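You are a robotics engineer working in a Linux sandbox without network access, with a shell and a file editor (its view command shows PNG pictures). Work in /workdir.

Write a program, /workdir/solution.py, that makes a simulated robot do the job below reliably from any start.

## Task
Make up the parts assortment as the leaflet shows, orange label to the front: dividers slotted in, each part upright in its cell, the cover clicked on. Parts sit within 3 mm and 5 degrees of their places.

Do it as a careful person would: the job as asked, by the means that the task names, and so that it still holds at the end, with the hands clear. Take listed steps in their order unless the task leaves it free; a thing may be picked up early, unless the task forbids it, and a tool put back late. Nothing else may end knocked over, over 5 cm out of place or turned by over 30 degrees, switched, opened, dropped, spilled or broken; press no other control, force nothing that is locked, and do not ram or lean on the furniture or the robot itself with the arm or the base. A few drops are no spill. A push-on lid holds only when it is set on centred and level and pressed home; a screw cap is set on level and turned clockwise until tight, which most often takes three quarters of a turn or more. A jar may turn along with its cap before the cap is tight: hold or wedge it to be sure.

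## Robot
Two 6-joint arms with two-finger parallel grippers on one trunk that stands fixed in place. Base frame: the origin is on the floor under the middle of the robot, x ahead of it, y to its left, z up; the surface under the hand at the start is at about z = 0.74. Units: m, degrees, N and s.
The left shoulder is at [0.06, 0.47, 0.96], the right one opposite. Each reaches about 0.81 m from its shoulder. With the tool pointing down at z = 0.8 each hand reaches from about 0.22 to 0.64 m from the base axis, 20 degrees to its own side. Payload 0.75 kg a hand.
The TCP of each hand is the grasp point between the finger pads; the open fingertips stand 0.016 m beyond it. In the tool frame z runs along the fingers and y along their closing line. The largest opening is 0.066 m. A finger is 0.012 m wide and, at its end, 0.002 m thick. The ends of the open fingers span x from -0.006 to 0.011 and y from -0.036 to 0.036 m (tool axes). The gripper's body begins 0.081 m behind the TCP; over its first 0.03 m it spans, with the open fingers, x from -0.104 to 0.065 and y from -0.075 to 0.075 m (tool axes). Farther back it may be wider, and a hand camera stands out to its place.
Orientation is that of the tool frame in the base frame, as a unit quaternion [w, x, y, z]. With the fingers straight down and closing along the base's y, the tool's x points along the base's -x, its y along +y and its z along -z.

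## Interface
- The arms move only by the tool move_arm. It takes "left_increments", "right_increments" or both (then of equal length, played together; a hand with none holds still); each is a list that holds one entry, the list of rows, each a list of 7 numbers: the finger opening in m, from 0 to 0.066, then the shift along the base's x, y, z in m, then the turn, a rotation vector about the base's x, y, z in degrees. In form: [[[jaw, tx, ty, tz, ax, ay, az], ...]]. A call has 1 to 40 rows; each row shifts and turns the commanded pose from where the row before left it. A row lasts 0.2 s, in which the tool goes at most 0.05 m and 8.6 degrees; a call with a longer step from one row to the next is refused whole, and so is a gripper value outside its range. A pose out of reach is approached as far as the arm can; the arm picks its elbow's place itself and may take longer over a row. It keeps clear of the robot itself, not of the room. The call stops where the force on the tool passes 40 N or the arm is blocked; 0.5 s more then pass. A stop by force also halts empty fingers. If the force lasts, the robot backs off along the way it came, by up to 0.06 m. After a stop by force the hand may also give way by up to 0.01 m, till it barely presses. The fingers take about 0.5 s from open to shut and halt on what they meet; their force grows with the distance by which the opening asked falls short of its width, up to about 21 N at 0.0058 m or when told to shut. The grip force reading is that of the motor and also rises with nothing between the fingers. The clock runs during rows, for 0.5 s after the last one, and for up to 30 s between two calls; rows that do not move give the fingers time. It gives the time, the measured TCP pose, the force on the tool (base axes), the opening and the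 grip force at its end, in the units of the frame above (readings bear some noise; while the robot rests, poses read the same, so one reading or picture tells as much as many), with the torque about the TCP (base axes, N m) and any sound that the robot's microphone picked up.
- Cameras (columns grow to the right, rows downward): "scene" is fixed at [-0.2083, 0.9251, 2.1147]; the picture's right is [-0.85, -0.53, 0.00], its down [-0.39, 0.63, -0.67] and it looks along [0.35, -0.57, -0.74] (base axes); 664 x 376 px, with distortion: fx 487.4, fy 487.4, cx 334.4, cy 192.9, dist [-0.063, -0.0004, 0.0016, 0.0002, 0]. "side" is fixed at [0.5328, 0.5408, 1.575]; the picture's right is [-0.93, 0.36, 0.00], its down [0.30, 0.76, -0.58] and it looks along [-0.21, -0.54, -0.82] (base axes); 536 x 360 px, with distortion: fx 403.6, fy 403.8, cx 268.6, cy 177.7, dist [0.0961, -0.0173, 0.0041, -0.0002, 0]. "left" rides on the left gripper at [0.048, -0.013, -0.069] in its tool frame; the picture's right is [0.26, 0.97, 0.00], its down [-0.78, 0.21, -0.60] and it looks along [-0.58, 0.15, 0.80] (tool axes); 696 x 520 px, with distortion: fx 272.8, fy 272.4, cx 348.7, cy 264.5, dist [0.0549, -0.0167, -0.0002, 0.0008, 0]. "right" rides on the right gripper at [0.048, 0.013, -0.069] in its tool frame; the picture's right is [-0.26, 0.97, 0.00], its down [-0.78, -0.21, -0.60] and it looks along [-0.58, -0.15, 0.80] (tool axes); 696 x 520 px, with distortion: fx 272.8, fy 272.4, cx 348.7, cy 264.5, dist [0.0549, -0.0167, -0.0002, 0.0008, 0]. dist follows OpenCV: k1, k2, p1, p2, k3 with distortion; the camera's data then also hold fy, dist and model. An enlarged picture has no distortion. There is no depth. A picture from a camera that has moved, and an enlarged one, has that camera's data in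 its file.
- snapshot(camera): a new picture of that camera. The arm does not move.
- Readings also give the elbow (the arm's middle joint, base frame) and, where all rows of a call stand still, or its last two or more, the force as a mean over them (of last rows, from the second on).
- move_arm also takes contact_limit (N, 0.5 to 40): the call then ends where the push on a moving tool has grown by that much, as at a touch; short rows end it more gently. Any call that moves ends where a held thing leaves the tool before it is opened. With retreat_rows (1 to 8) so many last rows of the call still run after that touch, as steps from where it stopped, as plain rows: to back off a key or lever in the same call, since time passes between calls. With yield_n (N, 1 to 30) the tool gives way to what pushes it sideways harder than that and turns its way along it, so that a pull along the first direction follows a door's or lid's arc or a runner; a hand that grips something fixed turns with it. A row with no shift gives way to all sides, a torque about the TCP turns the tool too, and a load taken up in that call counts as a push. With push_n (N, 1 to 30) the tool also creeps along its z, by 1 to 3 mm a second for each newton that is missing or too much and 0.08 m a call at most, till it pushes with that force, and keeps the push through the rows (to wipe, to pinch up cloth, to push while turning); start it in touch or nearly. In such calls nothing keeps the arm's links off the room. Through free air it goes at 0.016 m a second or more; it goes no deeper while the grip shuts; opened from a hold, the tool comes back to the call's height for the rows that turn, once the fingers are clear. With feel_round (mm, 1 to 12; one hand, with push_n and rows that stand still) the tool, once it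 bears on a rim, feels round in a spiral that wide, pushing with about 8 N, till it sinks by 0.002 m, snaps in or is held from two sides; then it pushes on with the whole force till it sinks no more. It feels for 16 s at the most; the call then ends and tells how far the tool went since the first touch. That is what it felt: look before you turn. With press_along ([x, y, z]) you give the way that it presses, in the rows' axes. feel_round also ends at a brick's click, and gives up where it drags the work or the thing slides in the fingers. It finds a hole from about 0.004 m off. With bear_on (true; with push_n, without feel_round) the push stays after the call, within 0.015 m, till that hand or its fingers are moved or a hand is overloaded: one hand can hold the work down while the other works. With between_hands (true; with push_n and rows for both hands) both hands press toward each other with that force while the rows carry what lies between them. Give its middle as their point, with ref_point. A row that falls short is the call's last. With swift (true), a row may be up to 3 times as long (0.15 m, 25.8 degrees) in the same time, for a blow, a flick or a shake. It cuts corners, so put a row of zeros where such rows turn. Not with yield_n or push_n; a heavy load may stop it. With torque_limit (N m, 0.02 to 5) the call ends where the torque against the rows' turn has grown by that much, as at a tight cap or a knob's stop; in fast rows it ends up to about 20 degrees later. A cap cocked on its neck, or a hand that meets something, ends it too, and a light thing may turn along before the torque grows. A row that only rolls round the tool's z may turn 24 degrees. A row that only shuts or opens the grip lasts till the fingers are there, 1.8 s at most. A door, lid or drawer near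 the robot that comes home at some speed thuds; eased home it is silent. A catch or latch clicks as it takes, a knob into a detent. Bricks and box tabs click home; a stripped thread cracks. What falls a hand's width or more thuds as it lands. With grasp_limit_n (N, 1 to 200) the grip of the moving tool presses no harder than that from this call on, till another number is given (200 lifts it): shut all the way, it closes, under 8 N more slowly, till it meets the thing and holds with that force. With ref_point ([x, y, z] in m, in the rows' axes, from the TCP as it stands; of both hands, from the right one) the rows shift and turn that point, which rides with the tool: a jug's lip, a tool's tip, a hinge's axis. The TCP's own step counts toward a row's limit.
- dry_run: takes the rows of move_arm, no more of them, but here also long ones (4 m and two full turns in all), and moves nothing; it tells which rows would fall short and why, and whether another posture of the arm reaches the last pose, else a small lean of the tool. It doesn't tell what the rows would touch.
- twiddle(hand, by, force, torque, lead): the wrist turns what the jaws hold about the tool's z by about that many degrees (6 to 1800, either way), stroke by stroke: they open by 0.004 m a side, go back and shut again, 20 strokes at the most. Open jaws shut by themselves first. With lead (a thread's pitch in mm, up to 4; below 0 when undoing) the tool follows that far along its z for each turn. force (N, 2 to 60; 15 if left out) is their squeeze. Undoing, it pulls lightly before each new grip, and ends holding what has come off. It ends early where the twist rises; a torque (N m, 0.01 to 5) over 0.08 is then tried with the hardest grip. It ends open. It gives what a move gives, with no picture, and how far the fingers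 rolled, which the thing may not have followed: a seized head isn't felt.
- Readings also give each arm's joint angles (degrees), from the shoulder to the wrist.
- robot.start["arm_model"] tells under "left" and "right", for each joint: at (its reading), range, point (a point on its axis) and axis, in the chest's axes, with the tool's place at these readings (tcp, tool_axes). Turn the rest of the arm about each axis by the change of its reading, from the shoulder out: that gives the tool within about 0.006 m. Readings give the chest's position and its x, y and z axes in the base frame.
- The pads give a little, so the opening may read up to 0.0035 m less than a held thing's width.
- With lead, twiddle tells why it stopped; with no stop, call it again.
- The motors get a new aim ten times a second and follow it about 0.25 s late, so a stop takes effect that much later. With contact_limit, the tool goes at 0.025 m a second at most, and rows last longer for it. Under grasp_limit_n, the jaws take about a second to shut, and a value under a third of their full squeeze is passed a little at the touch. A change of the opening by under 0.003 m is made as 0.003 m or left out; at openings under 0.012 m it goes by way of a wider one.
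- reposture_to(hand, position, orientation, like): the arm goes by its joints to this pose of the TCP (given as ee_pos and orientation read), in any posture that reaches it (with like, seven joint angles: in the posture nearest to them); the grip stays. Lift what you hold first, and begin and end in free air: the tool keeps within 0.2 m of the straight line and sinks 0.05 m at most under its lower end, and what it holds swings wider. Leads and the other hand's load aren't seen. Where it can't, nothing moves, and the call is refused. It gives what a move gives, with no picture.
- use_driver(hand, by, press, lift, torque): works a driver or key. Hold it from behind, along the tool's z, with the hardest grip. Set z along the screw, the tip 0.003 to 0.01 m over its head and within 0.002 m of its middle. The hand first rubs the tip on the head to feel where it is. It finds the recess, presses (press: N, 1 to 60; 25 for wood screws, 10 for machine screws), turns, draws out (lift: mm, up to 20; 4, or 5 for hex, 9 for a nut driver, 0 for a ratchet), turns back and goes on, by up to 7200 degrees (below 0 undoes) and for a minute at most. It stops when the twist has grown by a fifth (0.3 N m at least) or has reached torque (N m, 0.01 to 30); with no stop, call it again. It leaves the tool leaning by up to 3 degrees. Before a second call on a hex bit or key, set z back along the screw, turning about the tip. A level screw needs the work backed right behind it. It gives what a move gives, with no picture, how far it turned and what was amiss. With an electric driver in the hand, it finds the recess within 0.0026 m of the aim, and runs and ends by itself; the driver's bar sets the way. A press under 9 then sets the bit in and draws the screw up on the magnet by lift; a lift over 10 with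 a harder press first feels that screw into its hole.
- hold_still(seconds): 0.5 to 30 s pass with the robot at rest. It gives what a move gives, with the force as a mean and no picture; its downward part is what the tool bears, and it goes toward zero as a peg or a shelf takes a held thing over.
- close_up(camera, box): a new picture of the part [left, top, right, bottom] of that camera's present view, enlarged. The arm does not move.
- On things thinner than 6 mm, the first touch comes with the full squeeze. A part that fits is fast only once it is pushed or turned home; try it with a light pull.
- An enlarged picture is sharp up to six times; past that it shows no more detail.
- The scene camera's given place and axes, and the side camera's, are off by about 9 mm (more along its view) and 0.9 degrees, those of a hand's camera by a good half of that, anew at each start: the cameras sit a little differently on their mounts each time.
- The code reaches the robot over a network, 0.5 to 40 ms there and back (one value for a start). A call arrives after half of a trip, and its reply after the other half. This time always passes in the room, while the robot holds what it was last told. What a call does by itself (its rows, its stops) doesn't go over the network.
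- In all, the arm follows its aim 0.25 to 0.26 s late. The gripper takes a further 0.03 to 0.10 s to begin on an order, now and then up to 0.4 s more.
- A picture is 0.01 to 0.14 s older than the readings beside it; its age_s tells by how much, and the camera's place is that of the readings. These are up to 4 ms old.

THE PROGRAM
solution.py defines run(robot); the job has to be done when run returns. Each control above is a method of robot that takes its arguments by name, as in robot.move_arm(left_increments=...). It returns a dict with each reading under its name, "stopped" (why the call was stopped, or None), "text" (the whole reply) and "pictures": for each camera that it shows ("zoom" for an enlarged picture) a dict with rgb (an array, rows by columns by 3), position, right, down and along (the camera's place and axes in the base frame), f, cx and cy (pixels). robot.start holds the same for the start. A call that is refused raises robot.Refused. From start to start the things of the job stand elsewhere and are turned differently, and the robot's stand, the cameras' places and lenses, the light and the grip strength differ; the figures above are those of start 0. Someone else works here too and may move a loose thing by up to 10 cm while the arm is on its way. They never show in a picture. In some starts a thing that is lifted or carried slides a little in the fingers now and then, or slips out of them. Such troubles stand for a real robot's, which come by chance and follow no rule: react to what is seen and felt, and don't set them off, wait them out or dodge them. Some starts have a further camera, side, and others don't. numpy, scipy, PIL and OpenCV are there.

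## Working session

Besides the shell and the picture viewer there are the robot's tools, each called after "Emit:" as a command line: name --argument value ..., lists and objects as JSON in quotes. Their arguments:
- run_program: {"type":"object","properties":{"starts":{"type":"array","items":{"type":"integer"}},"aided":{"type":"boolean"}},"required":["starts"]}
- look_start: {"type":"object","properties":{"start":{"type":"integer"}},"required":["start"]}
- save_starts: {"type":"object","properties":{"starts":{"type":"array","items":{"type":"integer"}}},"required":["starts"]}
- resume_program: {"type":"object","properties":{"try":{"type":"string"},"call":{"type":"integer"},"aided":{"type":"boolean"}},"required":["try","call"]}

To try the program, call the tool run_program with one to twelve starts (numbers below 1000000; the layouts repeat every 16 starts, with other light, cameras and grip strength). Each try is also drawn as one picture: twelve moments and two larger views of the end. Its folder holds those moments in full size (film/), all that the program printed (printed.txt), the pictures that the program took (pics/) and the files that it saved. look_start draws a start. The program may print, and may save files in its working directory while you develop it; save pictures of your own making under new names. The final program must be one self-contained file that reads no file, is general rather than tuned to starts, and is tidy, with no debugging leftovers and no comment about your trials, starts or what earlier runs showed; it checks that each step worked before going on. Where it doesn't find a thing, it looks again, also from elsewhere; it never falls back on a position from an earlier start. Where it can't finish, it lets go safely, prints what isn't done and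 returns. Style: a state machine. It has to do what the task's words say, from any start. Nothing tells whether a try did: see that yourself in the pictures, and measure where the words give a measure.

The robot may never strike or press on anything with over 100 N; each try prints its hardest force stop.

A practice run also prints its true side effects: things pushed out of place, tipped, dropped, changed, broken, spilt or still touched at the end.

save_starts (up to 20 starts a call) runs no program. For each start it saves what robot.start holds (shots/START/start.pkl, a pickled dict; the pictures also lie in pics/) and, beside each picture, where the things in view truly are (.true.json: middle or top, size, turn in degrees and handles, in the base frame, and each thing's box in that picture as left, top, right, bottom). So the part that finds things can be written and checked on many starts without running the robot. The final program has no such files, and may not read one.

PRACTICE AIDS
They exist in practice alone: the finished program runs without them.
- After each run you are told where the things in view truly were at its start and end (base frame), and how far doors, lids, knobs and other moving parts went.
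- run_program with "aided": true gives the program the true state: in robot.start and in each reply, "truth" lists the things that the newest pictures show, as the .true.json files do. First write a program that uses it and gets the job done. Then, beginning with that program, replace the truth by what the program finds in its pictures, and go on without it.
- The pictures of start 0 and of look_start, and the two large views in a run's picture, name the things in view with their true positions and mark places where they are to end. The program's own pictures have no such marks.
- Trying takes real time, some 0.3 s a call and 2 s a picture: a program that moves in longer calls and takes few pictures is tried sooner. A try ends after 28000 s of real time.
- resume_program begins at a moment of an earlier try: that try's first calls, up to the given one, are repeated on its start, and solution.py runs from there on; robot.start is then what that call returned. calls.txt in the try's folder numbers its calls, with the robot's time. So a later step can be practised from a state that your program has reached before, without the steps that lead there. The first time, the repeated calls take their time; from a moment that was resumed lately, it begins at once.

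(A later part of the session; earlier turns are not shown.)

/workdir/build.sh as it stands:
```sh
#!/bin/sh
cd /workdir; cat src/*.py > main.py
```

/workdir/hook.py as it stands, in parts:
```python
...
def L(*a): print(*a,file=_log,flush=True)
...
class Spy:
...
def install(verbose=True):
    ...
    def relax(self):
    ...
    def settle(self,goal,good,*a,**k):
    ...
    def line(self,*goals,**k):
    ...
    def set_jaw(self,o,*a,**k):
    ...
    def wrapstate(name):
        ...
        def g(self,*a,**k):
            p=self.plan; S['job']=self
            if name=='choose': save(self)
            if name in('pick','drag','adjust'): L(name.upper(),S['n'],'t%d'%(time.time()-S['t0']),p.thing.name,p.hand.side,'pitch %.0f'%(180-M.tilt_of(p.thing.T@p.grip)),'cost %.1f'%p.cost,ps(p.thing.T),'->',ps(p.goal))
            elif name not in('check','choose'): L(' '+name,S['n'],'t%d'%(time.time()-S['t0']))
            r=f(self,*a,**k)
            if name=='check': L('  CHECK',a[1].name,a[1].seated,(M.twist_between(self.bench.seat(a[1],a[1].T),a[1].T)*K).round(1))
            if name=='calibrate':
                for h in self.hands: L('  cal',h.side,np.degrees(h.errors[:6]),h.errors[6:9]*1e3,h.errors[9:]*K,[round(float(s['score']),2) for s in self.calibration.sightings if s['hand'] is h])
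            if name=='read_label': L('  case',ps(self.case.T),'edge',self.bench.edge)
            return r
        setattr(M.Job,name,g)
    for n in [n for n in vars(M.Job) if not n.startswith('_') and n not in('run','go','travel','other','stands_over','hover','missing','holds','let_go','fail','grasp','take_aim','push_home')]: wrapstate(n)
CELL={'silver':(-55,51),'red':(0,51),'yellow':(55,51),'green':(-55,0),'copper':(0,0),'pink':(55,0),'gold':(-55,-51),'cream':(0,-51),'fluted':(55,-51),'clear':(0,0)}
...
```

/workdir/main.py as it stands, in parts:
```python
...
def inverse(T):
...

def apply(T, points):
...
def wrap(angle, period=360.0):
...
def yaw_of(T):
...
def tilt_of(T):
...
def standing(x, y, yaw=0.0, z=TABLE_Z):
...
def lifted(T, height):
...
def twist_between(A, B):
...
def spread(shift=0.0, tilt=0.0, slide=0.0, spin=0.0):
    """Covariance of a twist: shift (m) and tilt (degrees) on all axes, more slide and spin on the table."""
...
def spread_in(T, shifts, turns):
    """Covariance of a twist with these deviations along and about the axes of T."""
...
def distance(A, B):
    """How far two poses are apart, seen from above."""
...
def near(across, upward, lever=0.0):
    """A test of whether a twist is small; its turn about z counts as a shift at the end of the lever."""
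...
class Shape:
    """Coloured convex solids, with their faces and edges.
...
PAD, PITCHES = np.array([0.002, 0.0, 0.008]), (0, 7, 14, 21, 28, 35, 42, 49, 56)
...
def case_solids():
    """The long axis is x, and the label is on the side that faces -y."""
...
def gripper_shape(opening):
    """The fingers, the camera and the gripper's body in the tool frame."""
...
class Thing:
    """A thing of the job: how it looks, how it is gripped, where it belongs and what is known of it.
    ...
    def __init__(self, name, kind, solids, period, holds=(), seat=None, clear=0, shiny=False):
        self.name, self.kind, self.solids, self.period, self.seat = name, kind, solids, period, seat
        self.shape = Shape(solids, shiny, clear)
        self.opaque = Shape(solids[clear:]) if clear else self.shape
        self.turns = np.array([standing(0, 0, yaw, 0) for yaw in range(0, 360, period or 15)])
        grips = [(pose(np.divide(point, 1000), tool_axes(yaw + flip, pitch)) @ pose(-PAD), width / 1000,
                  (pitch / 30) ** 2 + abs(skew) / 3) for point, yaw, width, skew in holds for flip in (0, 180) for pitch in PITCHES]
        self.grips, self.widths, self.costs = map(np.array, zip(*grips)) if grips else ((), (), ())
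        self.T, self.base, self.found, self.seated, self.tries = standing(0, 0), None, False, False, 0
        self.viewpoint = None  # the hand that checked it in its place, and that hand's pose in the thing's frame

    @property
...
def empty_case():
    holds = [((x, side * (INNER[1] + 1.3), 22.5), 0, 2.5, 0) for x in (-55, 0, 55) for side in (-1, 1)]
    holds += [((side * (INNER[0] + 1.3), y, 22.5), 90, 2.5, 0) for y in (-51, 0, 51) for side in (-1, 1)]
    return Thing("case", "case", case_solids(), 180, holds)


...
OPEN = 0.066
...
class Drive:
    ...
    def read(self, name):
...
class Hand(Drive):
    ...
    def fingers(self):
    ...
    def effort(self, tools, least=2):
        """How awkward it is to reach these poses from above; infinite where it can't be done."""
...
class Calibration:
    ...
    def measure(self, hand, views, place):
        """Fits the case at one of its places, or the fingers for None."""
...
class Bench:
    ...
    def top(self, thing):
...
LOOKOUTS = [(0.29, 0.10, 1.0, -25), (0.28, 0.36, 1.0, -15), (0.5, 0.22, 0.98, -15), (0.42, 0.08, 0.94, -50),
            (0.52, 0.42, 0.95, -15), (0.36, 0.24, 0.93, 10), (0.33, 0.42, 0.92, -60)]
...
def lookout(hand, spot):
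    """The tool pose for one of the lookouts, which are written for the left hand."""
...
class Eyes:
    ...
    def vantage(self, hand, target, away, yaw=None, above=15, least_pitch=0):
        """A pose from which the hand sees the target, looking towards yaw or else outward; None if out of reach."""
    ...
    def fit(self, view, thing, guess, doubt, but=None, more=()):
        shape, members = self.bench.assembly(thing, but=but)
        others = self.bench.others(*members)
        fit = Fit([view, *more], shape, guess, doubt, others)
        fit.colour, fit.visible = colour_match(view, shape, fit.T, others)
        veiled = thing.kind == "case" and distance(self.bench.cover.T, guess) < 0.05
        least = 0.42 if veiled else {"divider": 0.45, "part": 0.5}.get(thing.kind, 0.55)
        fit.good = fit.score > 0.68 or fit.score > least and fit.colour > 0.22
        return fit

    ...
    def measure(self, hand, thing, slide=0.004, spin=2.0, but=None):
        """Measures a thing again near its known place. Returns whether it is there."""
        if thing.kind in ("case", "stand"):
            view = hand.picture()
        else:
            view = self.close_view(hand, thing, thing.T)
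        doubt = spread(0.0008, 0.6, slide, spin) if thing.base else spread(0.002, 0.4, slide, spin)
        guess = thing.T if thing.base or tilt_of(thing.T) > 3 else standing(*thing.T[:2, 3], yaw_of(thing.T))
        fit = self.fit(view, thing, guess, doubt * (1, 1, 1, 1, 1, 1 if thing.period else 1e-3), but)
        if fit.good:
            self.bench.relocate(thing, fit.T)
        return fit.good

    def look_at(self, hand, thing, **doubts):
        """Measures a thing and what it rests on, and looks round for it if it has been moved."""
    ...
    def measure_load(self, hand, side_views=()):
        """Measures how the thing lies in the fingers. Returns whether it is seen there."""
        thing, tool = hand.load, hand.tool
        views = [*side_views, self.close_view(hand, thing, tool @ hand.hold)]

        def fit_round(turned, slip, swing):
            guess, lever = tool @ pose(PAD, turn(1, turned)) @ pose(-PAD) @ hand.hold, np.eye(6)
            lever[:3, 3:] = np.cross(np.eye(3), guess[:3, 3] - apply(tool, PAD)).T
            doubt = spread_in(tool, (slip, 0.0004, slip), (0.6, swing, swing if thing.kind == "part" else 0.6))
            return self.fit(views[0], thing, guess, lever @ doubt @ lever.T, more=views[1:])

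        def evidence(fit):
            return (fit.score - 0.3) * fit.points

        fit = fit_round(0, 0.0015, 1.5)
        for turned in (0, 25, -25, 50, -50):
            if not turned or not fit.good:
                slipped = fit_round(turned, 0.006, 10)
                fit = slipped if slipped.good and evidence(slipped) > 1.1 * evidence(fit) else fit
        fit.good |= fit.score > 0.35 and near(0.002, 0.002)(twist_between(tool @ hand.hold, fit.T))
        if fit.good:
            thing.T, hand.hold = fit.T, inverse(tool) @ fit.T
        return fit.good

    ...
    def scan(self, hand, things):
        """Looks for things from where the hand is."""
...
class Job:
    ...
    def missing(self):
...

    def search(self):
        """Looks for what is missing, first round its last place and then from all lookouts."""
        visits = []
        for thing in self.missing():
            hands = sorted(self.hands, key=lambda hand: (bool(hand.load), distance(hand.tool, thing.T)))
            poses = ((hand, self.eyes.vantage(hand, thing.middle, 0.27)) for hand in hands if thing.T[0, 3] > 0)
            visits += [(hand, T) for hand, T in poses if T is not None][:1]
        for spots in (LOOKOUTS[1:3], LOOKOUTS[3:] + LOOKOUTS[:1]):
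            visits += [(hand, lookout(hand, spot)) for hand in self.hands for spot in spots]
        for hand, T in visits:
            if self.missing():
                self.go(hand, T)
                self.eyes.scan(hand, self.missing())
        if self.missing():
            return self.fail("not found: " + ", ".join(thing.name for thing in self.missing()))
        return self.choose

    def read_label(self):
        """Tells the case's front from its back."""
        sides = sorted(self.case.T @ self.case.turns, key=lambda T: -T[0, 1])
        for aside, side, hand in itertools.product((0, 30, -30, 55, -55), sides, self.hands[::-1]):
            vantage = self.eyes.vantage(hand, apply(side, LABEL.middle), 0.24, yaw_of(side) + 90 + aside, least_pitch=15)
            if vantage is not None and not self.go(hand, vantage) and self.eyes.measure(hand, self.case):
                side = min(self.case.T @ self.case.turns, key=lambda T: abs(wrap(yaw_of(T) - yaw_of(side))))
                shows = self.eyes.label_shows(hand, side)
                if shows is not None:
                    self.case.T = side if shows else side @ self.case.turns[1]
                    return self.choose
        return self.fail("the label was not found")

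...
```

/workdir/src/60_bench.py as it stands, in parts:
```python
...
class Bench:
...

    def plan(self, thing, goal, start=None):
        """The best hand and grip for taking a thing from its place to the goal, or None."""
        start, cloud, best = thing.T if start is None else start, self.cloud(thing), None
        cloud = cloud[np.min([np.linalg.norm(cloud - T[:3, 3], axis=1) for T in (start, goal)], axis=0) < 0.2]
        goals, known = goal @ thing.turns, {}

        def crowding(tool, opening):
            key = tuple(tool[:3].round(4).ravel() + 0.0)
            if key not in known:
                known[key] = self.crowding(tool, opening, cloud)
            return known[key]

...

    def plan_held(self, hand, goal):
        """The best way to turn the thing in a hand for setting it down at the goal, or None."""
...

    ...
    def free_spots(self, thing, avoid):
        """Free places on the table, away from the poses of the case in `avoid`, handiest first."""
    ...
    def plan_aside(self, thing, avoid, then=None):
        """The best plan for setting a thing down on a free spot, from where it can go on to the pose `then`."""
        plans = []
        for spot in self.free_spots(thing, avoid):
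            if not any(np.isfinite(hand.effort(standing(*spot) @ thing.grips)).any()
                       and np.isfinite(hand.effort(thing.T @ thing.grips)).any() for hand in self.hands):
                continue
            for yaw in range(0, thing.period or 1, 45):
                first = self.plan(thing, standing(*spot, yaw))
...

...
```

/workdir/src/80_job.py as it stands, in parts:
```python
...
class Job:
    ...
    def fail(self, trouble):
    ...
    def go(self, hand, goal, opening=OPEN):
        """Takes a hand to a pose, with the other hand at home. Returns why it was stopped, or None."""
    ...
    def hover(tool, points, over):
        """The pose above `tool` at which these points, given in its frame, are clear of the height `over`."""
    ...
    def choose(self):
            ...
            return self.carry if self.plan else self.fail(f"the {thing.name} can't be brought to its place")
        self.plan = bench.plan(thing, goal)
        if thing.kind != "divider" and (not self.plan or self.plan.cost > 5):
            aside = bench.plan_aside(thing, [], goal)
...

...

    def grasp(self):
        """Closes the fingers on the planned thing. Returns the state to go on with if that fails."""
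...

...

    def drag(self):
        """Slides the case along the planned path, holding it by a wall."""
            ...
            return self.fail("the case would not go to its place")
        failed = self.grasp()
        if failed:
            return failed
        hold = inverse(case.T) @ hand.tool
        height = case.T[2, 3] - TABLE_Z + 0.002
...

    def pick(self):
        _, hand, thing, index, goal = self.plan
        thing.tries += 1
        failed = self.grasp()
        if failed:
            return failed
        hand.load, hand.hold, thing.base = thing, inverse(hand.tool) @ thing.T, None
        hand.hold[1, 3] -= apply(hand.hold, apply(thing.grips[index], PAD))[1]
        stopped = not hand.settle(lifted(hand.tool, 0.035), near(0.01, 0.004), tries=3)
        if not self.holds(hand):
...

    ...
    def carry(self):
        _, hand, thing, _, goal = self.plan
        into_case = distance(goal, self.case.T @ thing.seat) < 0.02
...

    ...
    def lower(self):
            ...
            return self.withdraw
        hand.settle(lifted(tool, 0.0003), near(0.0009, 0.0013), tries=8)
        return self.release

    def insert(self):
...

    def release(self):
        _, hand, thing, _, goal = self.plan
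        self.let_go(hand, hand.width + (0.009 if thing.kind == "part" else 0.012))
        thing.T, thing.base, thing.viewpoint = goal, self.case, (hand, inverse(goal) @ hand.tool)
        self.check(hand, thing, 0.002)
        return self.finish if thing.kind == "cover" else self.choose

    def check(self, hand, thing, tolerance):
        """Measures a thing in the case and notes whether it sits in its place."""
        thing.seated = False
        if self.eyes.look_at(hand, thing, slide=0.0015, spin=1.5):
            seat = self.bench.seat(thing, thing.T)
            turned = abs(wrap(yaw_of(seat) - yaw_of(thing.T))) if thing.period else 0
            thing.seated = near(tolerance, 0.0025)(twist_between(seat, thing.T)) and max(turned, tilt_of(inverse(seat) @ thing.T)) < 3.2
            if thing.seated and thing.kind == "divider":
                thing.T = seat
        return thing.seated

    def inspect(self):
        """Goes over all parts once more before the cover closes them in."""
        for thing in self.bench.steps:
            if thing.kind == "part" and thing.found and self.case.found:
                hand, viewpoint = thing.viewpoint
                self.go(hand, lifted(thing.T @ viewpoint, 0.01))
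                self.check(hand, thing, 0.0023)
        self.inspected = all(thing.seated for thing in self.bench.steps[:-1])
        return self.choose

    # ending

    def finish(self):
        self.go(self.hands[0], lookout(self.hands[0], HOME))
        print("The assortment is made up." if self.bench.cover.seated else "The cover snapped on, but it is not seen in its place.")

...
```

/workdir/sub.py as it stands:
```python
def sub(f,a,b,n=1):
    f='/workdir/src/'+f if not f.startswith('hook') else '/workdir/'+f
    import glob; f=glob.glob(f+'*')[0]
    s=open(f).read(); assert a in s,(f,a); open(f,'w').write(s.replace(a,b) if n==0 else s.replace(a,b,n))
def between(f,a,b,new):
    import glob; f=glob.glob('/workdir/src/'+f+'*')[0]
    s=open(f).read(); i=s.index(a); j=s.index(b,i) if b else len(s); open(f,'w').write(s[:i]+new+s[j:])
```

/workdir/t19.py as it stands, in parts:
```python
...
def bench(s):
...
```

```bash
cd /workdir; cat > e2.py <<'E'
from sub import *
sub('20',"""        self.viewpoint = None  # the hand that checked it in its place, and that hand's pose in the thing's frame
""","""        self.placing = None  # the plan by which it was set into the case
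""")
between('80',"    def grasp(self):","    def drag(self):",'''    def approach(self):
        """Brings the open hand over the planned thing. Returns whether that is seen where the plan has it."""
        _, hand, thing, grip, width, _ = self.plan
        planned, cloud = thing.T, self.bench.cloud(thing)
        play = next((play for play in (0.02, 0.015) if self.bench.gap(planned @ grip, width + play, cloud) > 0.004), 0.01)
        if self.go(hand, self.hover(planned @ grip, gripper_shape(OPEN).points, self.bench.top(thing) + 0.004), width + play):
            return False
        return self.eyes.look_at(hand, thing) and distance(thing.T, planned) < 0.012

    def grasp(self):
        """Sinks round the planned thing and closes the fingers. Returns whether they hold it."""
        _, hand, thing, grip, width, _ = self.plan
        tool = thing.T @ grip
        stopped = hand.line(lifted(tool, hand.tool[2, 3] - tool[2, 3] - 0.008), tool)
        if not stopped and (thing.base is self.case or self.eyes.measure(hand, thing, slide=0.0015, spin=1)):
            hand.settle(thing.T @ grip, near(0.0015, 0.0015), tries=4)
            hand.set_jaw(0, rows=3)
            if max(width - 0.008, 0.0008) < hand.width < width + 0.004:
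                return True
        self.let_go(hand, width + 0.012)
        return False

    def take_up(self):
        """Notes that the planned thing is in the fingers, which have centred it."""
        _, hand, thing, grip, _, _ = self.plan
        hand.load, hand.hold, thing.base = thing, inverse(hand.tool) @ thing.T, None
        hand.hold[1, 3] -= apply(hand.hold, apply(grip, PAD))[1]

    def let_go(self, hand, opening, pressing=True):
        """Opens the fingers and rises clear of the thing."""
        if pressing:
            hand.relax()
        hand.set_jaw(opening, rows=3)
        hand.load = None
        hand.line(lifted(hand.tool, 0.045))

''')
sub('80',"""        failed = self.grasp()
        if failed:
            return failed
        hold = inverse(case.T)""","""        if not (self.approach() and self.grasp()):
            return self.choose
        hold = inverse(case.T)""")
between('80',"    def pick(self):","        stopped = not hand.settle(lifted(hand.tool, 0.035)",'''    def pick(self):
        hand, goal = self.plan.hand, self.plan.goal
        self.plan.thing.tries += 1
        if not (self.approach() and self.grasp()):
            return self.choose
        self.take_up()
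''')
s=open('src/80_job.py').read().replace("_, hand, thing, _, goal = self.plan","_, hand, thing, _, _, goal = self.plan"); open('src/80_job.py','w').write(s)
sub('80',"""        hand.settle(lifted(tool, 0.0003), near(0.0009, 0.0013), tries=8)
        return self.release
""","""        hand.settle(lifted(tool, 0.0014), near(0.0008, 0.0012), tries=8)
        return self.release

    def adjust(self):
        \"\"\"Shifts a part that stands off the middle of its cell.\"\"\"
        hand, thing = self.plan.hand, self.plan.thing
        thing.tries += 1
        if not self.approach() or self.note_seat(thing, 0.0011) or not self.grasp():
            return self.choose
        self.take_up()
        self.plan = self.plan._replace(goal=self.bench.seat(thing, thing.T))
        hand.line(lifted(hand.tool, 0.003))
        hand.settle(lifted(self.plan.goal @ inverse(hand.hold), 0.0012), near(0.0006, 0.0012), tries=10)
        return self.release
""")
between('80',"    def release(self):","    # ending",'''    def release(self):
        _, hand, thing, _, _, goal = self.plan
        thing.placing, is_part = self.plan._replace(grip=inverse(hand.hold), width=hand.width), thing.kind == "part"
        self.let_go(hand, hand.width + (0.009 if is_part else 0.012), pressing=not is_part)
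        thing.T, thing.base = goal, self.case
        if self.eyes.look_at(hand, thing, slide=0.0015, spin=1.5):
            self.note_seat(thing, 0.0015)
        return self.finish if thing.kind == "cover" else self.choose

    def note_seat(self, thing, tolerance):
        """Notes and returns whether a thing that has just been measured in the case sits in its place."""
        seat = self.bench.seat(thing, thing.T)
        x, y, z = apply(inverse(seat), thing.T[:3, 3])
        off, limit = {"part": (np.hypot(x, y), tolerance + 0.0003 * max(thing.tries - 3, 0)), "divider": (abs(y), 0.002),
                      "cover": (np.hypot(x, y), 0.004)}[thing.kind]
        turned = abs(wrap(yaw_of(seat) - yaw_of(thing.T))) if thing.period else 0
        thing.seated = off < limit and z < 0.003 and max(turned, tilt_of(inverse(seat) @ thing.T)) < 3.2
        if thing.seated and thing.kind == "divider":
            thing.T = seat
        return thing.seated

    def inspect(self):
        """Goes over all parts once more before the cover closes them in."""
        for thing in self.bench.steps:
            if thing.kind == "part" and thing.found and self.case.found:
                hand = thing.placing.hand
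                self.go(hand, lifted(thing.T @ thing.placing.grip, 0.055))
                thing.seated = self.eyes.look_at(hand, thing, slide=0.0015, spin=1.5) and self.note_seat(thing, 0.002)
        self.inspected = all(thing.seated for thing in self.bench.steps[:-1])
        return self.choose

''')
sub('80',"""        self.plan = bench.plan(thing, goal)
        if thing.kind""","""        if thing.kind == "part" and thing.base is self.case and distance(thing.T, goal) < 0.012 and tilt_of(thing.T) < 4:
            self.plan = bench.plan_shift(thing)
            return self.adjust if self.plan else self.fail(f"the {thing.name} can't be reached in its cell")
        self.plan = bench.plan(thing, goal)
        if thing.kind""")
sub('60','''    def plan(self, thing, goal, start=None):''','''    def plan(self, thing, goal, start=None, turning=True):''')
sub('60',"goals, known = goal @ thing.turns, {}","goals, known = goal @ thing.turns[:None if turning else 1], {}")
sub('60','''    def plan_held(self, hand, goal):''','''    def plan_shift(self, thing):
        """A plan for shifting a part within its cell, by the grip that set it there if that is still free."""
        goal, last = self.seat(thing, thing.T), thing.placing
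        if self.gap(thing.T @ last.grip, last.width + 0.01, self.cloud(thing)) > 0.002:
            return last._replace(goal=goal)
        return self.plan(thing, goal, turning=False) or last._replace(goal=goal) if self.gap(
            thing.T @ last.grip, last.width + 0.01, self.cloud(thing)) > 0 else self.plan(thing, goal, turning=False)

    def plan_held(self, hand, goal):''')
between('60',"    def plan_shift(self, thing):","    def plan_held(self, hand, goal):",'''    def plan_shift(self, thing):
        """A plan for shifting a part within its cell, by the grip that set it there if that is still free."""
        last = thing.placing._replace(goal=self.seat(thing, thing.T))
        gap = self.gap(thing.T @ last.grip, last.width + 0.01, self.cloud(thing))
        return last if gap > 0.002 else self.plan(thing, last.goal, turning=False) or (last if gap > 0 else None)

''')
sub('hook.py',"""            if name=='check': L('  CHECK',a[1].name,a[1].seated,(M.twist_between(self.bench.seat(a[1],a[1].T),a[1].T)*K).round(1))
""","""            if name=='note_seat': L('  CHECK',a[0].name,a[0].seated,(M.twist_between(self.bench.seat(a[0],a[0].T),a[0].T)*K).round(1))
""")
sub('hook.py',"('check','choose')","('note_seat','choose')")
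sub('hook.py',"'grasp','take_aim'","'grasp','approach','take_up','take_aim'")
E
python3 e2.py; sh build.sh; python3 -c "import main"; grep -n "def between" -A6 sub.py; sed -n '/def pick/,/def holds/p' src/80_job.py
```

```text
5:def between(f,a,b,new):
6-    import glob; f=glob.glob('/workdir/src/'+f+'*')[0]
7-    s=open(f).read(); i=s.index(a); j=s.index(b,i) if b else len(s); open(f,'w').write(s[:i]+new+s[j:])
    def pick(self):
        hand, goal = self.plan.hand, self.plan.goal
        self.plan.thing.tries += 1
        if not (self.approach() and self.grasp()):
            return self.choose
        self.take_up()
        stopped = not hand.settle(lifted(hand.tool, 0.035), near(0.01, 0.004), tries=3)
        if not self.holds(hand):
            return self.lost
        self.plan = self.bench.plan_held(hand, goal)
        return self.carry if self.plan and not stopped else self.choose

    def holds(self, hand):
```

```bash
cd /workdir; grep -n "green" runs/027_start1/log.txt | tail -8 | cut -c1-170; ls runs/027_start1/dbg | grep green | tail -5
```

```text
428:   fit 513 load green lamp e0.49 c0.43 v1.00 n361 BAD (340.1 68.5 8.0 y-26.5 t0.5) d [  8.85  -7.48  -3.04 -15.89 -18.36  -0.03]
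429:   fit 513 load green lamp e0.50 c0.42 v1.00 n130 BAD (350.6 61.4 9.9 y-19.6 t21.7) d [ 1.41  1.34 -0.86  2.71  2.34  7.29]
430:   fit 513 load green lamp e0.25 c0.36 v0.96 n354 BAD (323.7 83.7 12.3 y-27.2 t52.4) d [-0.4   1.24 -6.37  1.75  1.91 -0.94]
431:   fit 513 load green lamp e0.68 c0.45 v1.00 n169 OK (356.9 59.4 17.2 y-14.0 t39.5) d [ 0.37  5.96 -0.94  7.26  8.   13.47]
436:   fit 520 measure green lamp e0.49 c0.59 v0.99 n282 BAD (339.1 68.6 2.9 y-26.8 t1.0) d [-0.79 -1.21 -2.03  0.2   0.76 -0.  ]
437:  CHECK green lamp False [ 0.  0.  0. -0.  0. -0.]
440:END 555 calls 255 fits 864s real 75s cpu not found: green lamp
441:VERDICT FAIL 16 case [0.345, 0.016, 0.752] -86.0 long:0.9/0/0/t0 long:0.5/0/0/t0 short:0.6/-1/0/t0 short:0.4/0/0/t0 silver:1.7/0/0/t0 red:0.6/0/0/t0 yellow:1.8/0/0/t0
509_green.jpg
513_green.jpg
513_green.pkl
520_green.jpg
520_green.pkl
```

```bash
cd /workdir; grep -n "" runs/027_start1/log.txt | sed -n 418,436p | cut -c1-170; cat t22.py; python3 t22.py main runs/027_start1/dbg/520_green.pkl; python3 mont.py my/m2.png 2 1.0 runs/027_start1/dbg/509_green.jpg runs/027_start1/dbg/513_green.jpg runs/027_start1/dbg/520_green.jpg
```

```text
418:   fit 507 load green lamp e0.77 c0.38 v1.00 n376 OK (363.7 378.7 35.4 y0.5 t0.5) d [ 0.43  0.4   0.14 -0.25  0.02 -1.85]
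419: carry 507 t784
420:   fit 509 load green lamp e0.63 c0.41 v1.00 n358 OK (340.7 69.9 62.4 y-27.3 t1.1) d [ 0.51 -0.12 -0.07 -0.02  0.34 -0.14]
421:   fit 509 load green lamp e0.63 c0.41 v1.00 n355 OK (340.7 70.0 62.3 y-27.8 t1.3) d [ 0.52 -0.06 -0.17  0.12  0.39 -0.64]
422:   fit 510 measure case e0.80 c0.74 v0.59 n308 OK (343.2 14.8 0.6 y-86.8 t0.4) d [-0.47 -0.14  0.61  0.11  0.34  0.12]
423: lower 510 t790
424:   settle 510 True [-0.9 0.2 -4.0|0.5]
425:   fit 512 measure case e0.74 c0.69 v0.44 n247 OK (343.3 14.9 0.6 y-86.8 t0.2) d [ 0.11  0.04  0.62  0.07  0.23 -0.02]
426:   fit 513 load green lamp e0.50 c0.43 v1.00 n361 BAD (340.1 68.5 8.0 y-26.3 t0.5) d [-0.09  0.46 -0.22  0.67  0.26  0.29]
427:   fit 513 load green lamp e0.49 c0.43 v1.00 n330 BAD (340.1 68.5 8.1 y-22.1 t0.4) d [-0.12  0.49 -0.12  0.6   0.21  4.53]
428:   fit 513 load green lamp e0.49 c0.43 v1.00 n361 BAD (340.1 68.5 8.0 y-26.5 t0.5) d [  8.85  -7.48  -3.04 -15.89 -18.36  -0.03]
429:   fit 513 load green lamp e0.50 c0.42 v1.00 n130 BAD (350.6 61.4 9.9 y-19.6 t21.7) d [ 1.41  1.34 -0.86  2.71  2.34  7.29]
430:   fit 513 load green lamp e0.25 c0.36 v0.96 n354 BAD (323.7 83.7 12.3 y-27.2 t52.4) d [-0.4   1.24 -6.37  1.75  1.91 -0.94]
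431:   fit 513 load green lamp e0.68 c0.45 v1.00 n169 OK (356.9 59.4 17.2 y-14.0 t39.5) d [ 0.37  5.96 -0.94  7.26  8.   13.47]
432:   settle 515 True [0.0 1.4 -3.0|-0.5] [1.2 -0.5 1.4|-0.0] [0.0 0.3 0.8|-0.0]
433: release 515 t800
434:   jaw 517 41.8 -> 41.8 moved [ 0.49 -0.34 -0.09]
435:   fit 519 measure case e0.77 c0.71 v0.58 n339 OK (342.9 14.9 0.8 y-86.8 t0.3) d [-0.36  0.1   0.79  0.09  0.25  0.  ]
436:   fit 520 measure green lamp e0.49 c0.59 v0.99 n282 BAD (339.1 68.6 2.9 y-26.8 t1.0) d [-0.79 -1.21 -2.03  0.2   0.76 -0.  ]
import sys,pickle,glob,importlib,numpy as np,cv2
import hook
M=importlib.import_module(sys.argv[1]); hook.M=M
np.set_printoptions(precision=1,suppress=True,linewidth=170)
def refit(f):
    d=pickle.load(open(f,'rb')); v=M.View(d); v.fingers=(M.Shape(M.finger_solids(d['width'])),d['tool'])
    class H: fingers=v.fingers
    b=M.Bench([H]); 
    for t,(n,T,fo,base) in zip(b.things,d['world']): t.T,t.found=T,fo; t.base={'case':b.case,'stand':b.stand,None:None}[base]
    th=min([t for t in b.things if t.name==d['name']],key=lambda t:M.distance(t.T,d['guess']))
    fit=M.Eyes(b).fit(v,th,d['guess'],d['doubt'])
    print(f[5:],d['who'],'e%.2f c%.2f n%d'%(fit.score,fit.colour,fit.points),M.twist_between(d['guess'],fit.T)*hook.K)
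    return hook.overlay(v,fit.shape,fit.T,fit.others)
ims=[refit(f) for f in sys.argv[2:]]
import vt; vt.tile(ims,3,'my/m.png',0.7)
027_start1/dbg/520_green.pkl measure e0.49 c0.59 n282 [-0.8 -1.2 -2.   0.2  0.8 -0. ]
```

View /workdir/my/m2.png

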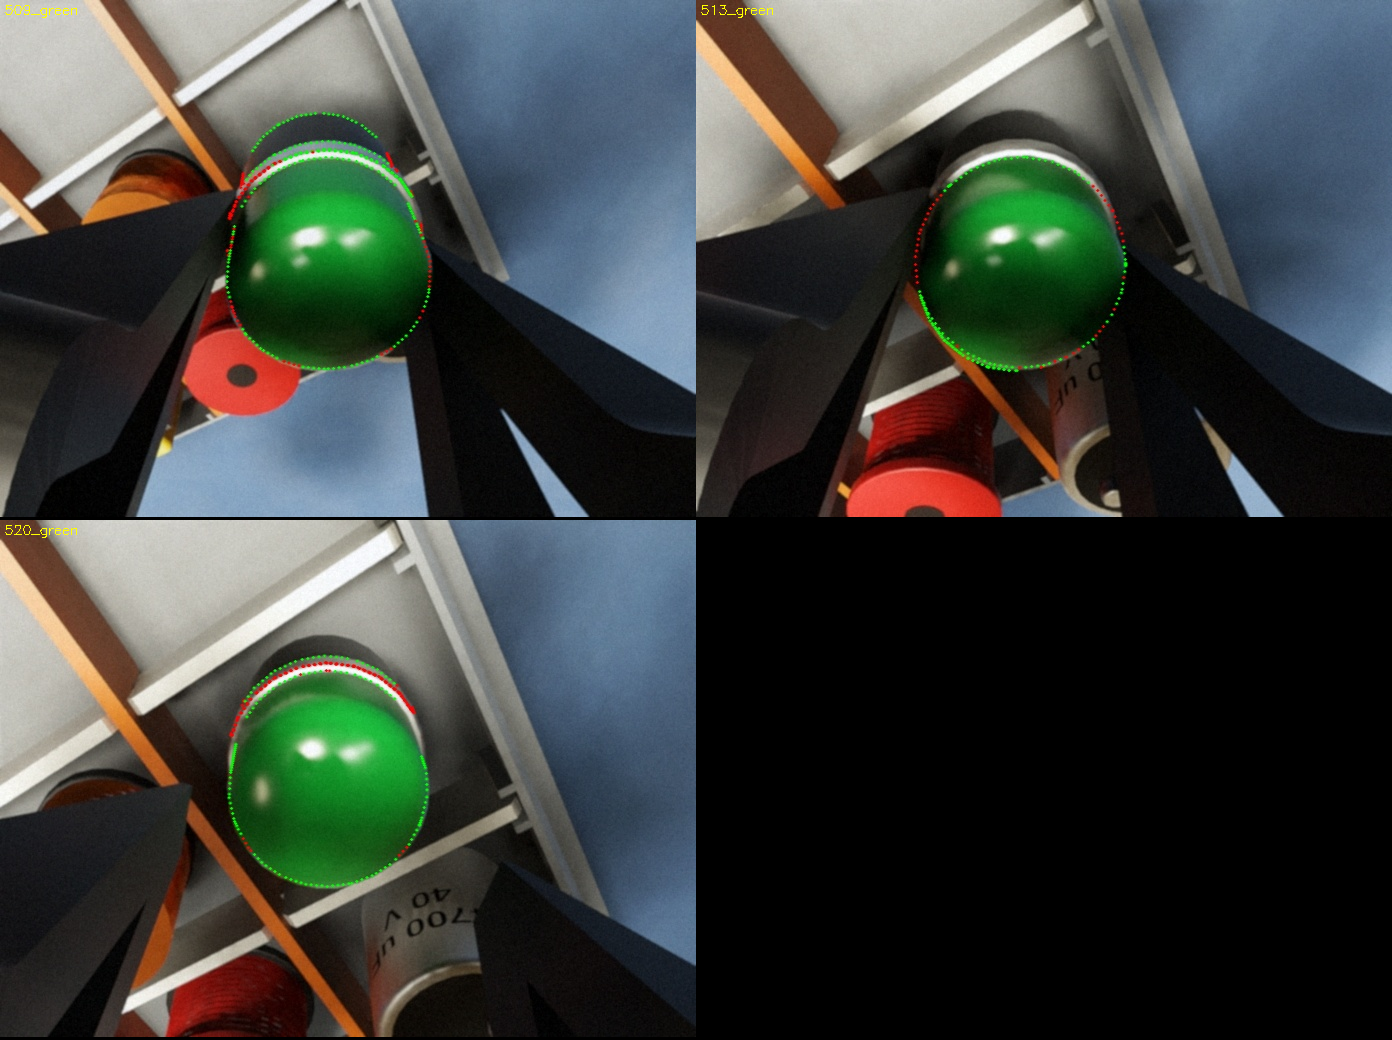

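```bash
cd /workdir; cat > e3.py <<'E'
from sub import *
sub('20',"""    return Thing("case", "case", case_solids(), 180, holds)""","""    case = Thing("case", "case", case_solids(), 180, holds)
    case.opaque = Shape(case.solids[1:])  # the floor must not hide the feet of what stands on it
    return case""")
sub('70',"""        least = 0.42 if veiled else""","""        least = 0.42 if veiled or thing.base is self.bench.case else""")
sub('70',"""        doubt = spread(0.0008, 0.6, slide, spin) if thing.base else spread(0.002, 0.4, slide, spin)
""","""        doubt = spread(0.0008, 0.6, slide, spin) if thing.base else spread(0.002, 0.4, slide, spin)
        if thing.kind == "divider" and thing.base is self.bench.case:
            doubt = spread_in(thing.T, (0.0004, 0.001, 0.0015), (1, 1, 0.4))
""")
sub('70',"evidence(slipped) > 1.1 * evidence(fit)","evidence(slipped) > (1.3 if turned else 1.1) * evidence(fit)")
sub('60',"""        plans = []
        for spot in self.free_spots(thing, avoid):
            if not any(np.isfinite(hand.effort(standing(*spot) @ thing.grips)).any()
                       and np.isfinite(hand.effort(thing.T @ thing.grips)).any() for hand in self.hands):
                continue
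""","""        plans, hands = [], [hand for hand in self.free_hands if np.isfinite(hand.effort(thing.T @ thing.grips)).any()]
        spots = (spot for spot in self.free_spots(thing, avoid)
                 if any(np.isfinite(hand.effort(standing(*spot) @ thing.grips)).any() for hand in hands))
        for spot in itertools.islice(spots, 20 if self.plan(thing, thing.T, turning=False) else 0):
""")
between('80',"    def search(self):","    def read_label(self):",'''    def search(self):
        """Looks for what is missing, first round its last place and then from all lookouts."""
        for thing in self.missing():
            hands = sorted(self.hands, key=lambda hand: (bool(hand.load), distance(hand.tool, thing.T)))
            poses = ((hand, self.eyes.vantage(hand, thing.middle, 0.27)) for hand in hands if thing.T[0, 3] > 0)
            for hand, T in [(hand, T) for hand, T in poses if T is not None][:1]:
                self.go(hand, T)
                if not (thing.base and self.eyes.look_at(hand, thing)):
                    self.eyes.scan(hand, self.missing())
        for spots in (LOOKOUTS[1:3], LOOKOUTS[3:] + LOOKOUTS[:1]):
            for hand, spot in itertools.product(self.hands, spots):
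                if self.missing():
                    self.go(hand, lookout(hand, spot))
                    self.eyes.scan(hand, self.missing())
        if self.missing():
            return self.fail("not found: " + ", ".join(thing.name for thing in self.missing()))
        return self.choose

''')
E
python3 e3.py; sh build.sh; python3 t22.py main runs/027_start1/dbg/520_green.pkl; cat brief.sh
```

```text
027_start1/dbg/520_green.pkl measure e0.50 c0.58 n345 [-0.6 -1.3 -1.4  0.  -0.3 -0. ]
#!/bin/sh
for d in "$@"; do echo "== $d"; grep -E 'PICK|DRAG|CHECK|BAD|!!|lost|withdraw|search|give_up|END|VERDICT|Error|over -?[0-9]|inspect' $d/log.txt | grep -v '<genexpr>' | awk '{if ($1=="fit" && $2==last) next; last=($1=="fit")?$2:""; print}' | sed -E 's/^ *//; s/ divider//; s/measure_load/load/; s/measure //; s/ +/ /g; s/ \(.*\) -> \(.*\)//; s/ t[0-9]+ / /; s/ pitch / p/; s/ cost / c/; s/ miss .*//; s/ d \[.*//; s/ BAD \(.*//; s/ v[01]\.[0-9]+//; s/^PICK ([0-9]+) ([a-z]+)( [a-z]+)* (l|r)[a-z]+ /\nP\1 \2 \4 /; s/^CHECK .* True \[ ?([^ ]+) ([^ ]+) .*/ok \1,\2/; s/^CHECK .* False/NO/; s/^over /o/' | cut -c1-420 | tr '\n' '|' | sed 's/||/| /g'; echo; done
```

Emit:
run_program --starts '[0,1,5,6]' --aided true

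```text
start 0: the program ran to its end; ended at 1025 s after 705 calls; force stops 0; side effects: none; picture: runs/028_start0/film.png
truly, at the start (base frame, m): grey assortment case middle [0.47, -0.013, 0.752], turned -99.0 degrees; long white divider middle [0.288, -0.311, 0.754], turned -78.0 degrees; long white divider middle [0.32, -0.305, 0.754], turned -78.0 degrees; short orange divider middle [0.352, -0.298, 0.754], turned -78.0 degrees; short orange divider middle [0.385, -0.291, 0.754], turned -78.0 degrees; silver capacitor middle [0.556, 0.236, 0.763], turned -10.0 degrees; red wire spool middle [0.304, 0.202, 0.758], turned -180.0 degrees; yellow transformer middle [0.317, -0.09, 0.759], turned 137.0 degrees; green pilot lamp middle [0.659, 0.236, 0.761], turned -3.0 degrees; copper choke middle [0.336, -0.175, 0.758], turned -39.0 degrees; pink capacitor middle [0.456, 0.279, 0.761], turned 85.0 degrees; gold heat sink middle [0.387, 0.206, 0.757], turned 107.0 degrees; cream rheostat middle [0.618, -0.088, 0.763], turned -10.0 degrees; fluted black knob middle [0.385, 0.133, 0.757], turned 127.0 degrees; clear cover middle [0.559, -0.349, 0.775], turned -92.0 degrees; divider stand middle [0.336, -0.301, 0.745], turned -78.0 degrees
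truly, at the end (base frame, m): grey assortment case middle [0.344, -0.006, 0.752], turned -91.0 degrees; long white divider middle [0.37, -0.006, 0.754], turned -91.0 degrees; long white divider middle [0.319, -0.005, 0.754], turned -91.0 degrees; short orange divider middle [0.344, -0.033, 0.754], turned 179.0 degrees; short orange divider middle [0.345, 0.022, 0.754], turned 179.0 degrees; silver capacitor middle [0.395, 0.049, 0.767], turned -92.0 degrees; red wire spool middle [0.396, -0.008, 0.762], turned -151.0 degrees; yellow transformer middle [0.394, -0.061, 0.763], turned 89.0 degrees; green pilot lamp middle [0.345, 0.048, 0.765], turned 67.0 degrees; copper choke middle [0.344, -0.005, 0.762], turned -37.0 degrees; pink capacitor middle [0.342, -0.062, 0.765], turned 89.0 degrees; gold heat sink middle [0.293, 0.049, 0.761], turned 89.0 degrees; cream rheostat middle [0.292, -0.005, 0.767], turned 51.0 degrees; fluted black knob middle [0.292, -0.06, 0.761], turned 126.0 degrees; clear cover middle [0.344, -0.006, 0.788], turned -91.0 degrees; divider stand middle [0.338, -0.3, 0.745], turned -78.0 degrees
The assortment is made up.

start 1: the program ran to its end; ended at 1024 s after 713 calls; force stops 0; side effects: none; picture: runs/028_start1/film.png
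truly, at the start (base frame, m): grey assortment case middle [0.467, -0.037, 0.752], turned 1.0 degrees; long white divider middle [0.296, -0.284, 0.754], turned -81.0 degrees; long white divider middle [0.328, -0.278, 0.754], turned -81.0 degrees; short orange divider middle [0.361, -0.273, 0.754], turned -81.0 degrees; short orange divider middle [0.393, -0.268, 0.754], turned -81.0 degrees; silver capacitor middle [0.348, 0.255, 0.763], turned 11.0 degrees; red wire spool middle [0.605, 0.111, 0.758], turned -112.0 degrees; yellow transformer middle [0.327, -0.106, 0.759], turned 63.0 degrees; green pilot lamp middle [0.367, 0.378, 0.761], turned -42.0 degrees; copper choke middle [0.629, -0.085, 0.758], turned -46.0 degrees; pink capacitor middle [0.306, -0.007, 0.761], turned 106.0 degrees; gold heat sink middle [0.477, 0.287, 0.757], turned 28.0 degrees; cream rheostat middle [0.561, 0.226, 0.763], turned 34.0 degrees; fluted black knob middle [0.416, 0.089, 0.757], turned 96.0 degrees; clear cover middle [0.556, -0.284, 0.775], turned -95.0 degrees; divider stand middle [0.344, -0.276, 0.745], turned -81.0 degrees
truly, at the end (base frame, m): grey assortment case middle [0.337, 0.008, 0.752], turned -89.0 degrees; long white divider middle [0.363, 0.008, 0.754], turned -89.0 degrees; long white divider middle [0.312, 0.007, 0.754], turned -89.0 degrees; short orange divider middle [0.338, -0.02, 0.754], turned -179.0 degrees; short orange divider middle [0.337, 0.035, 0.754], turned -179.0 degrees; silver capacitor middle [0.389, 0.065, 0.767], turned -89.0 degrees; red wire spool middle [0.389, 0.009, 0.762], turned -109.0 degrees; yellow transformer middle [0.39, -0.046, 0.763], turned -89.0 degrees; green pilot lamp middle [0.336, 0.062, 0.765], turned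 -71.0 degrees; copper choke middle [0.336, 0.007, 0.762], turned -55.0 degrees; pink capacitor middle [0.338, -0.048, 0.765], turned 90.0 degrees; gold heat sink middle [0.284, 0.062, 0.761], turned 91.0 degrees; cream rheostat middle [0.287, 0.006, 0.767], turned -73.0 degrees; fluted black knob middle [0.286, -0.048, 0.761], turned 111.0 degrees; clear cover middle [0.337, 0.008, 0.788], turned -89.0 degrees; divider stand middle [0.345, -0.276, 0.745], turned -81.0 degrees
The assortment is made up.

start 5: the program ran to its end; ended at 872 s after 610 calls; force stops 0; side effects: none; picture: runs/028_start5/film.png
truly, at the start (base frame, m): grey assortment case middle [0.508, 0.025, 0.752], turned -95.0 degrees; long white divider middle [0.284, -0.168, 0.754], turned -97.0 degrees; long white divider middle [0.317, -0.172, 0.754], turned -97.0 degrees; short orange divider middle [0.35, -0.176, 0.754], turned -97.0 degrees; short orange divider middle [0.382, -0.18, 0.754], turned -97.0 degrees; silver capacitor middle [0.319, 0.053, 0.763], turned -175.0 degrees; red wire spool middle [0.295, 0.284, 0.758], turned -126.0 degrees; yellow transformer middle [0.334, 0.166, 0.759], turned 21.0 degrees; green pilot lamp middle [0.387, 0.429, 0.761], turned 176.0 degrees; copper choke middle [0.326, 0.366, 0.758], turned 58.0 degrees; pink capacitor middle [0.375, 0.071, 0.761], turned 74.0 degrees; gold heat sink middle [0.61, 0.379, 0.757], turned 67.0 degrees; cream rheostat middle [0.716, 0.27, 0.763], turned 128.0 degrees; fluted black knob middle [0.624, 0.168, 0.757], turned 150.0 degrees; clear cover middle [0.552, -0.26, 0.775], turned -107.0 degrees; divider stand middle [0.333, -0.174, 0.745], turned -97.0 degrees
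truly, at the end (base frame, m): grey assortment case middle [0.349, 0.025, 0.752], turned -89.0 degrees; long white divider middle [0.375, 0.025, 0.754], turned -89.0 degrees; long white divider middle [0.324, 0.024, 0.754], turned -89.0 degrees; short orange divider middle [0.35, -0.003, 0.754], turned -179.0 degrees; short orange divider middle [0.349, 0.053, 0.754], turned -179.0 degrees; silver capacitor middle [0.4, 0.08, 0.767], turned -89.0 degrees; red wire spool middle [0.399, 0.025, 0.762], turned 174.0 degrees; yellow transformer middle [0.399, -0.03, 0.763], turned -90.0 degrees; green pilot lamp middle [0.349, 0.08, 0.765], turned 130.0 degrees; copper choke middle [0.349, 0.025, 0.762], turned 28.0 degrees; pink capacitor middle [0.351, -0.03, 0.765], turned 90.0 degrees; gold heat sink middle [0.296, 0.079, 0.761], turned 91.0 degrees; cream rheostat middle [0.299, 0.024, 0.767], turned 99.0 degrees; fluted black knob middle [0.299, -0.03, 0.761], turned 149.0 degrees; clear cover middle [0.349, 0.025, 0.788], turned -89.0 degrees; divider stand middle [0.335, -0.174, 0.745], turned -98.0 degrees
The assortment is made up.

start 6: the program ran to its end; ended at 853 s after 590 calls; force stops 0; side effects: none; picture: runs/028_start6/film.png
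truly, at the start (base frame, m): grey assortment case middle [0.403, -0.131, 0.752], turned 62.0 degrees; long white divider middle [0.316, -0.371, 0.754], turned -83.0 degrees; long white divider middle [0.348, -0.367, 0.754], turned -83.0 degrees; short orange divider middle [0.381, -0.362, 0.754], turned -83.0 degrees; short orange divider middle [0.414, -0.358, 0.754], turned -83.0 degrees; silver capacitor middle [0.564, 0.003, 0.763], turned 92.0 degrees; red wire spool middle [0.592, -0.189, 0.758], turned -115.0 degrees; yellow transformer middle [0.569, -0.079, 0.759], turned -98.0 degrees; green pilot lamp middle [0.31, 0.255, 0.761], turned -24.0 degrees; copper choke middle [0.491, 0.304, 0.758], turned 120.0 degrees; pink capacitor middle [0.328, 0.184, 0.761], turned -167.0 degrees; gold heat sink middle [0.727, 0.202, 0.757], turned 114.0 degrees; cream rheostat middle [0.3, 0.033, 0.763], turned 134.0 degrees; fluted black knob middle [0.57, 0.153, 0.757], turned 97.0 degrees; clear cover middle [0.547, -0.358, 0.775], turned -92.0 degrees; divider stand middle [0.365, -0.365, 0.745], turned -83.0 degrees
truly, at the end (base frame, m): grey assortment case middle [0.342, -0.008, 0.752], turned -90.0 degrees; long white divider middle [0.368, -0.007, 0.754], turned -90.0 degrees; long white divider middle [0.317, -0.008, 0.754], turned -90.0 degrees; short orange divider middle [0.343, -0.035, 0.754], turned -180.0 degrees; short orange divider middle [0.343, 0.02, 0.754], turned -180.0 degrees; silver capacitor middle [0.394, 0.047, 0.767], turned 90.0 degrees; red wire spool middle [0.393, -0.007, 0.762], turned -100.0 degrees; yellow transformer middle [0.392, -0.065, 0.763], turned -90.0 degrees; green pilot lamp middle [0.342, 0.049, 0.765], turned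 -22.0 degrees; copper choke middle [0.342, -0.008, 0.762], turned 89.0 degrees; pink capacitor middle [0.342, -0.063, 0.765], turned -88.0 degrees; gold heat sink middle [0.291, 0.047, 0.761], turned -90.0 degrees; cream rheostat middle [0.291, -0.007, 0.767], turned 163.0 degrees; fluted black knob middle [0.291, -0.062, 0.761], turned 133.0 degrees; clear cover middle [0.342, -0.008, 0.788], turned -90.0 degrees; divider stand middle [0.365, -0.365, 0.745], turned -82.0 degrees
The assortment is made up.
```

```bash
cd /workdir; for s in 0 1 5 6; do grep -E '^(VERDICT|END)' runs/028_start$s/log.txt | cut -c1-260; done; sh brief.sh runs/028_start0 | cut -c1-2500; ls runs/028_start0/state | tr '\n' ' '; du -sh runs/028_start0/state
```

```text
END 702 calls 300 fits 801s real 97s cpu None
VERDICT PASS 16 case [0.344, -0.006, 0.752] -91.0 long:0.7 long:0.7 short:0.7 short:0.7 silver:1.3 red:1.5 yellow:0.9 green:1.0 copper:1.0 pink:1.4 gold:1.3 cream:1.0 fluted:0.1 clear:0.0
END 710 calls 346 fits 832s real 117s cpu None
VERDICT PASS 16 case [0.337, 0.008, 0.752] -89.0 long:0.7 long:0.7 short:0.7 short:0.7 silver:2.3 red:1.0 yellow:1.1 green:1.0 copper:1.4 pink:1.0 gold:1.1 cream:1.5 fluted:1.0 clear:0.0
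END 607 calls 288 fits 706s real 87s cpu None
VERDICT PASS 16 case [0.349, 0.025, 0.752] -89.0 long:0.7 long:0.7 short:0.7 short:0.7 silver:1.3 red:1.3 yellow:2.1 green:1.0 copper:0.0 pink:1.0 gold:1.1 cream:1.0 fluted:0.9 clear:0.0
END 587 calls 294 fits 699s real 92s cpu None
VERDICT PASS 16 case [0.342, -0.008, 0.752] -90.0 long:1.1 long:0.5 short:1.1 short:1.1 silver:1.0 red:1.0 yellow:2.2 green:2.0 copper:0.0 pink:0.0 gold:0.0 cream:1.0 fluted:1.0 clear:0.0
== runs/028_start0
search 52 t72| P64 yellow l p21 c2.3|DRAG 85 case right p0 c-7.7| P100 white r p0 c2.3|o11.6|ok 0.,0.| P131 white r p0 c1.8|o21.0|o13.5|ok 0.,0.| P169 orange r p0 c1.9|o12.4|ok 0.,0.| P196 orange r p1 c2.7|o12.7|ok 0.,0.| P223 yellow l p21 c3.7|NO [ 2.6 -1.1 -0.4 0.1 0. 1.5]|NO [ 2.6 -1. -0.6 0.1 -0.2 1.5]|NO [-1.1 2. -0.6 0.2 -0. -0.3]|NO [-1.2 2. -0.7 0.2 0.1 -0.3]|NO [ 2.4 -3.6 -0.4 0.3 -0.1 -0.2]|NO [ 2.2 -3.7 -0.5 0.3 -0.1 -0.3]|ok 0.7,0.6| P316 red l p7 c1.6|NO [-2.3 0.3 1.3 -0.5 -0.7 -0. ]|NO [-2.2 0.6 0.7 0.3 -0.9 -0. ]|ok 0.6,-1.1| P359 silver l p14 c0.8|ok -0.4,0.5| P381 pink l p14 c1.5|NO [ 0.9 -1.8 -0.5 -0.1 -0.1 0.5]|NO [ 0.8 -1.8 -0.7 -0.1 -0.1 0.8]|ok -0.4,-1.| P422 copper r p1 c1.4|ok -0.1,0.4| P451 green l p28 c2.8|ok -0.2,-0.6| P477 gold l p0 c1.4|NO [-0.9 -2. -0.4 0.2 -0.3 -0.1]|NO [-0.8 -1.9 -0.4 0.4 -0.4 0. ]|NO [-1.5 0.1 -0.3 0.2 -0.3 0.3]|NO [-1.4 0.3 -0.5 0.4 -0.4 0.4]|ok 0.2,-0.6| P535 cream r p28 c6.4| P556 cream l p0 c2.2|ok -1.1,-0.1| P581 black l p7 c1.2|NO [-1. 1.9 -0.5 -0.3 -0.2 -0. ]|NO [-0.9 2.6 -1.5 0.2 -0.2 0. ]|NO [ 1.9 0.8 -1.1 0.2 -0.2 -0. ]|NO [ 1.8 0.2 -1.5 -0.2 0.1 0. ]|ok 1.1,0.8|inspect 631 t706|ok 0.5,0.3|ok 0.8,-1.3|ok 0.,0.4|ok -0.5,-1.1|ok -0.2,0.4|ok -0.2,-0.6|ok 0.1,-0.5|ok -1.,-0.1|ok 0.6,0.4| P664 cover r p0 c0.2|o4.0|!! 695 None ['heard: snap']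 [-0.5 -1.1 20.1]|ok -0.8,-0.1|END 702 calls 300 fits 801s real 97s cpu None|VERDICT PASS 16 case [0.344, -0.006, 0.752] -91.0 long:0.7 long:0.7 short:0.7 short:0.7 silver:1.3 red:1.5 yellow:0.9 green:1.0 copper:1.0 pink:1.4 gold:1.3 cream:1.0 fluted:0.1 clear:0.0|
064.z 085.z 100.z 131.z 169.z 196.z 223.z 250.z 272.z 296.z 316.z 338.z 359.z 381.z 405.z 422.z 451.z 477.z 503.z 523.z 535.z 548.z 556.z 581.z 600.z 615.z 631.z 664.z 43M	runs/028_start0/state
```

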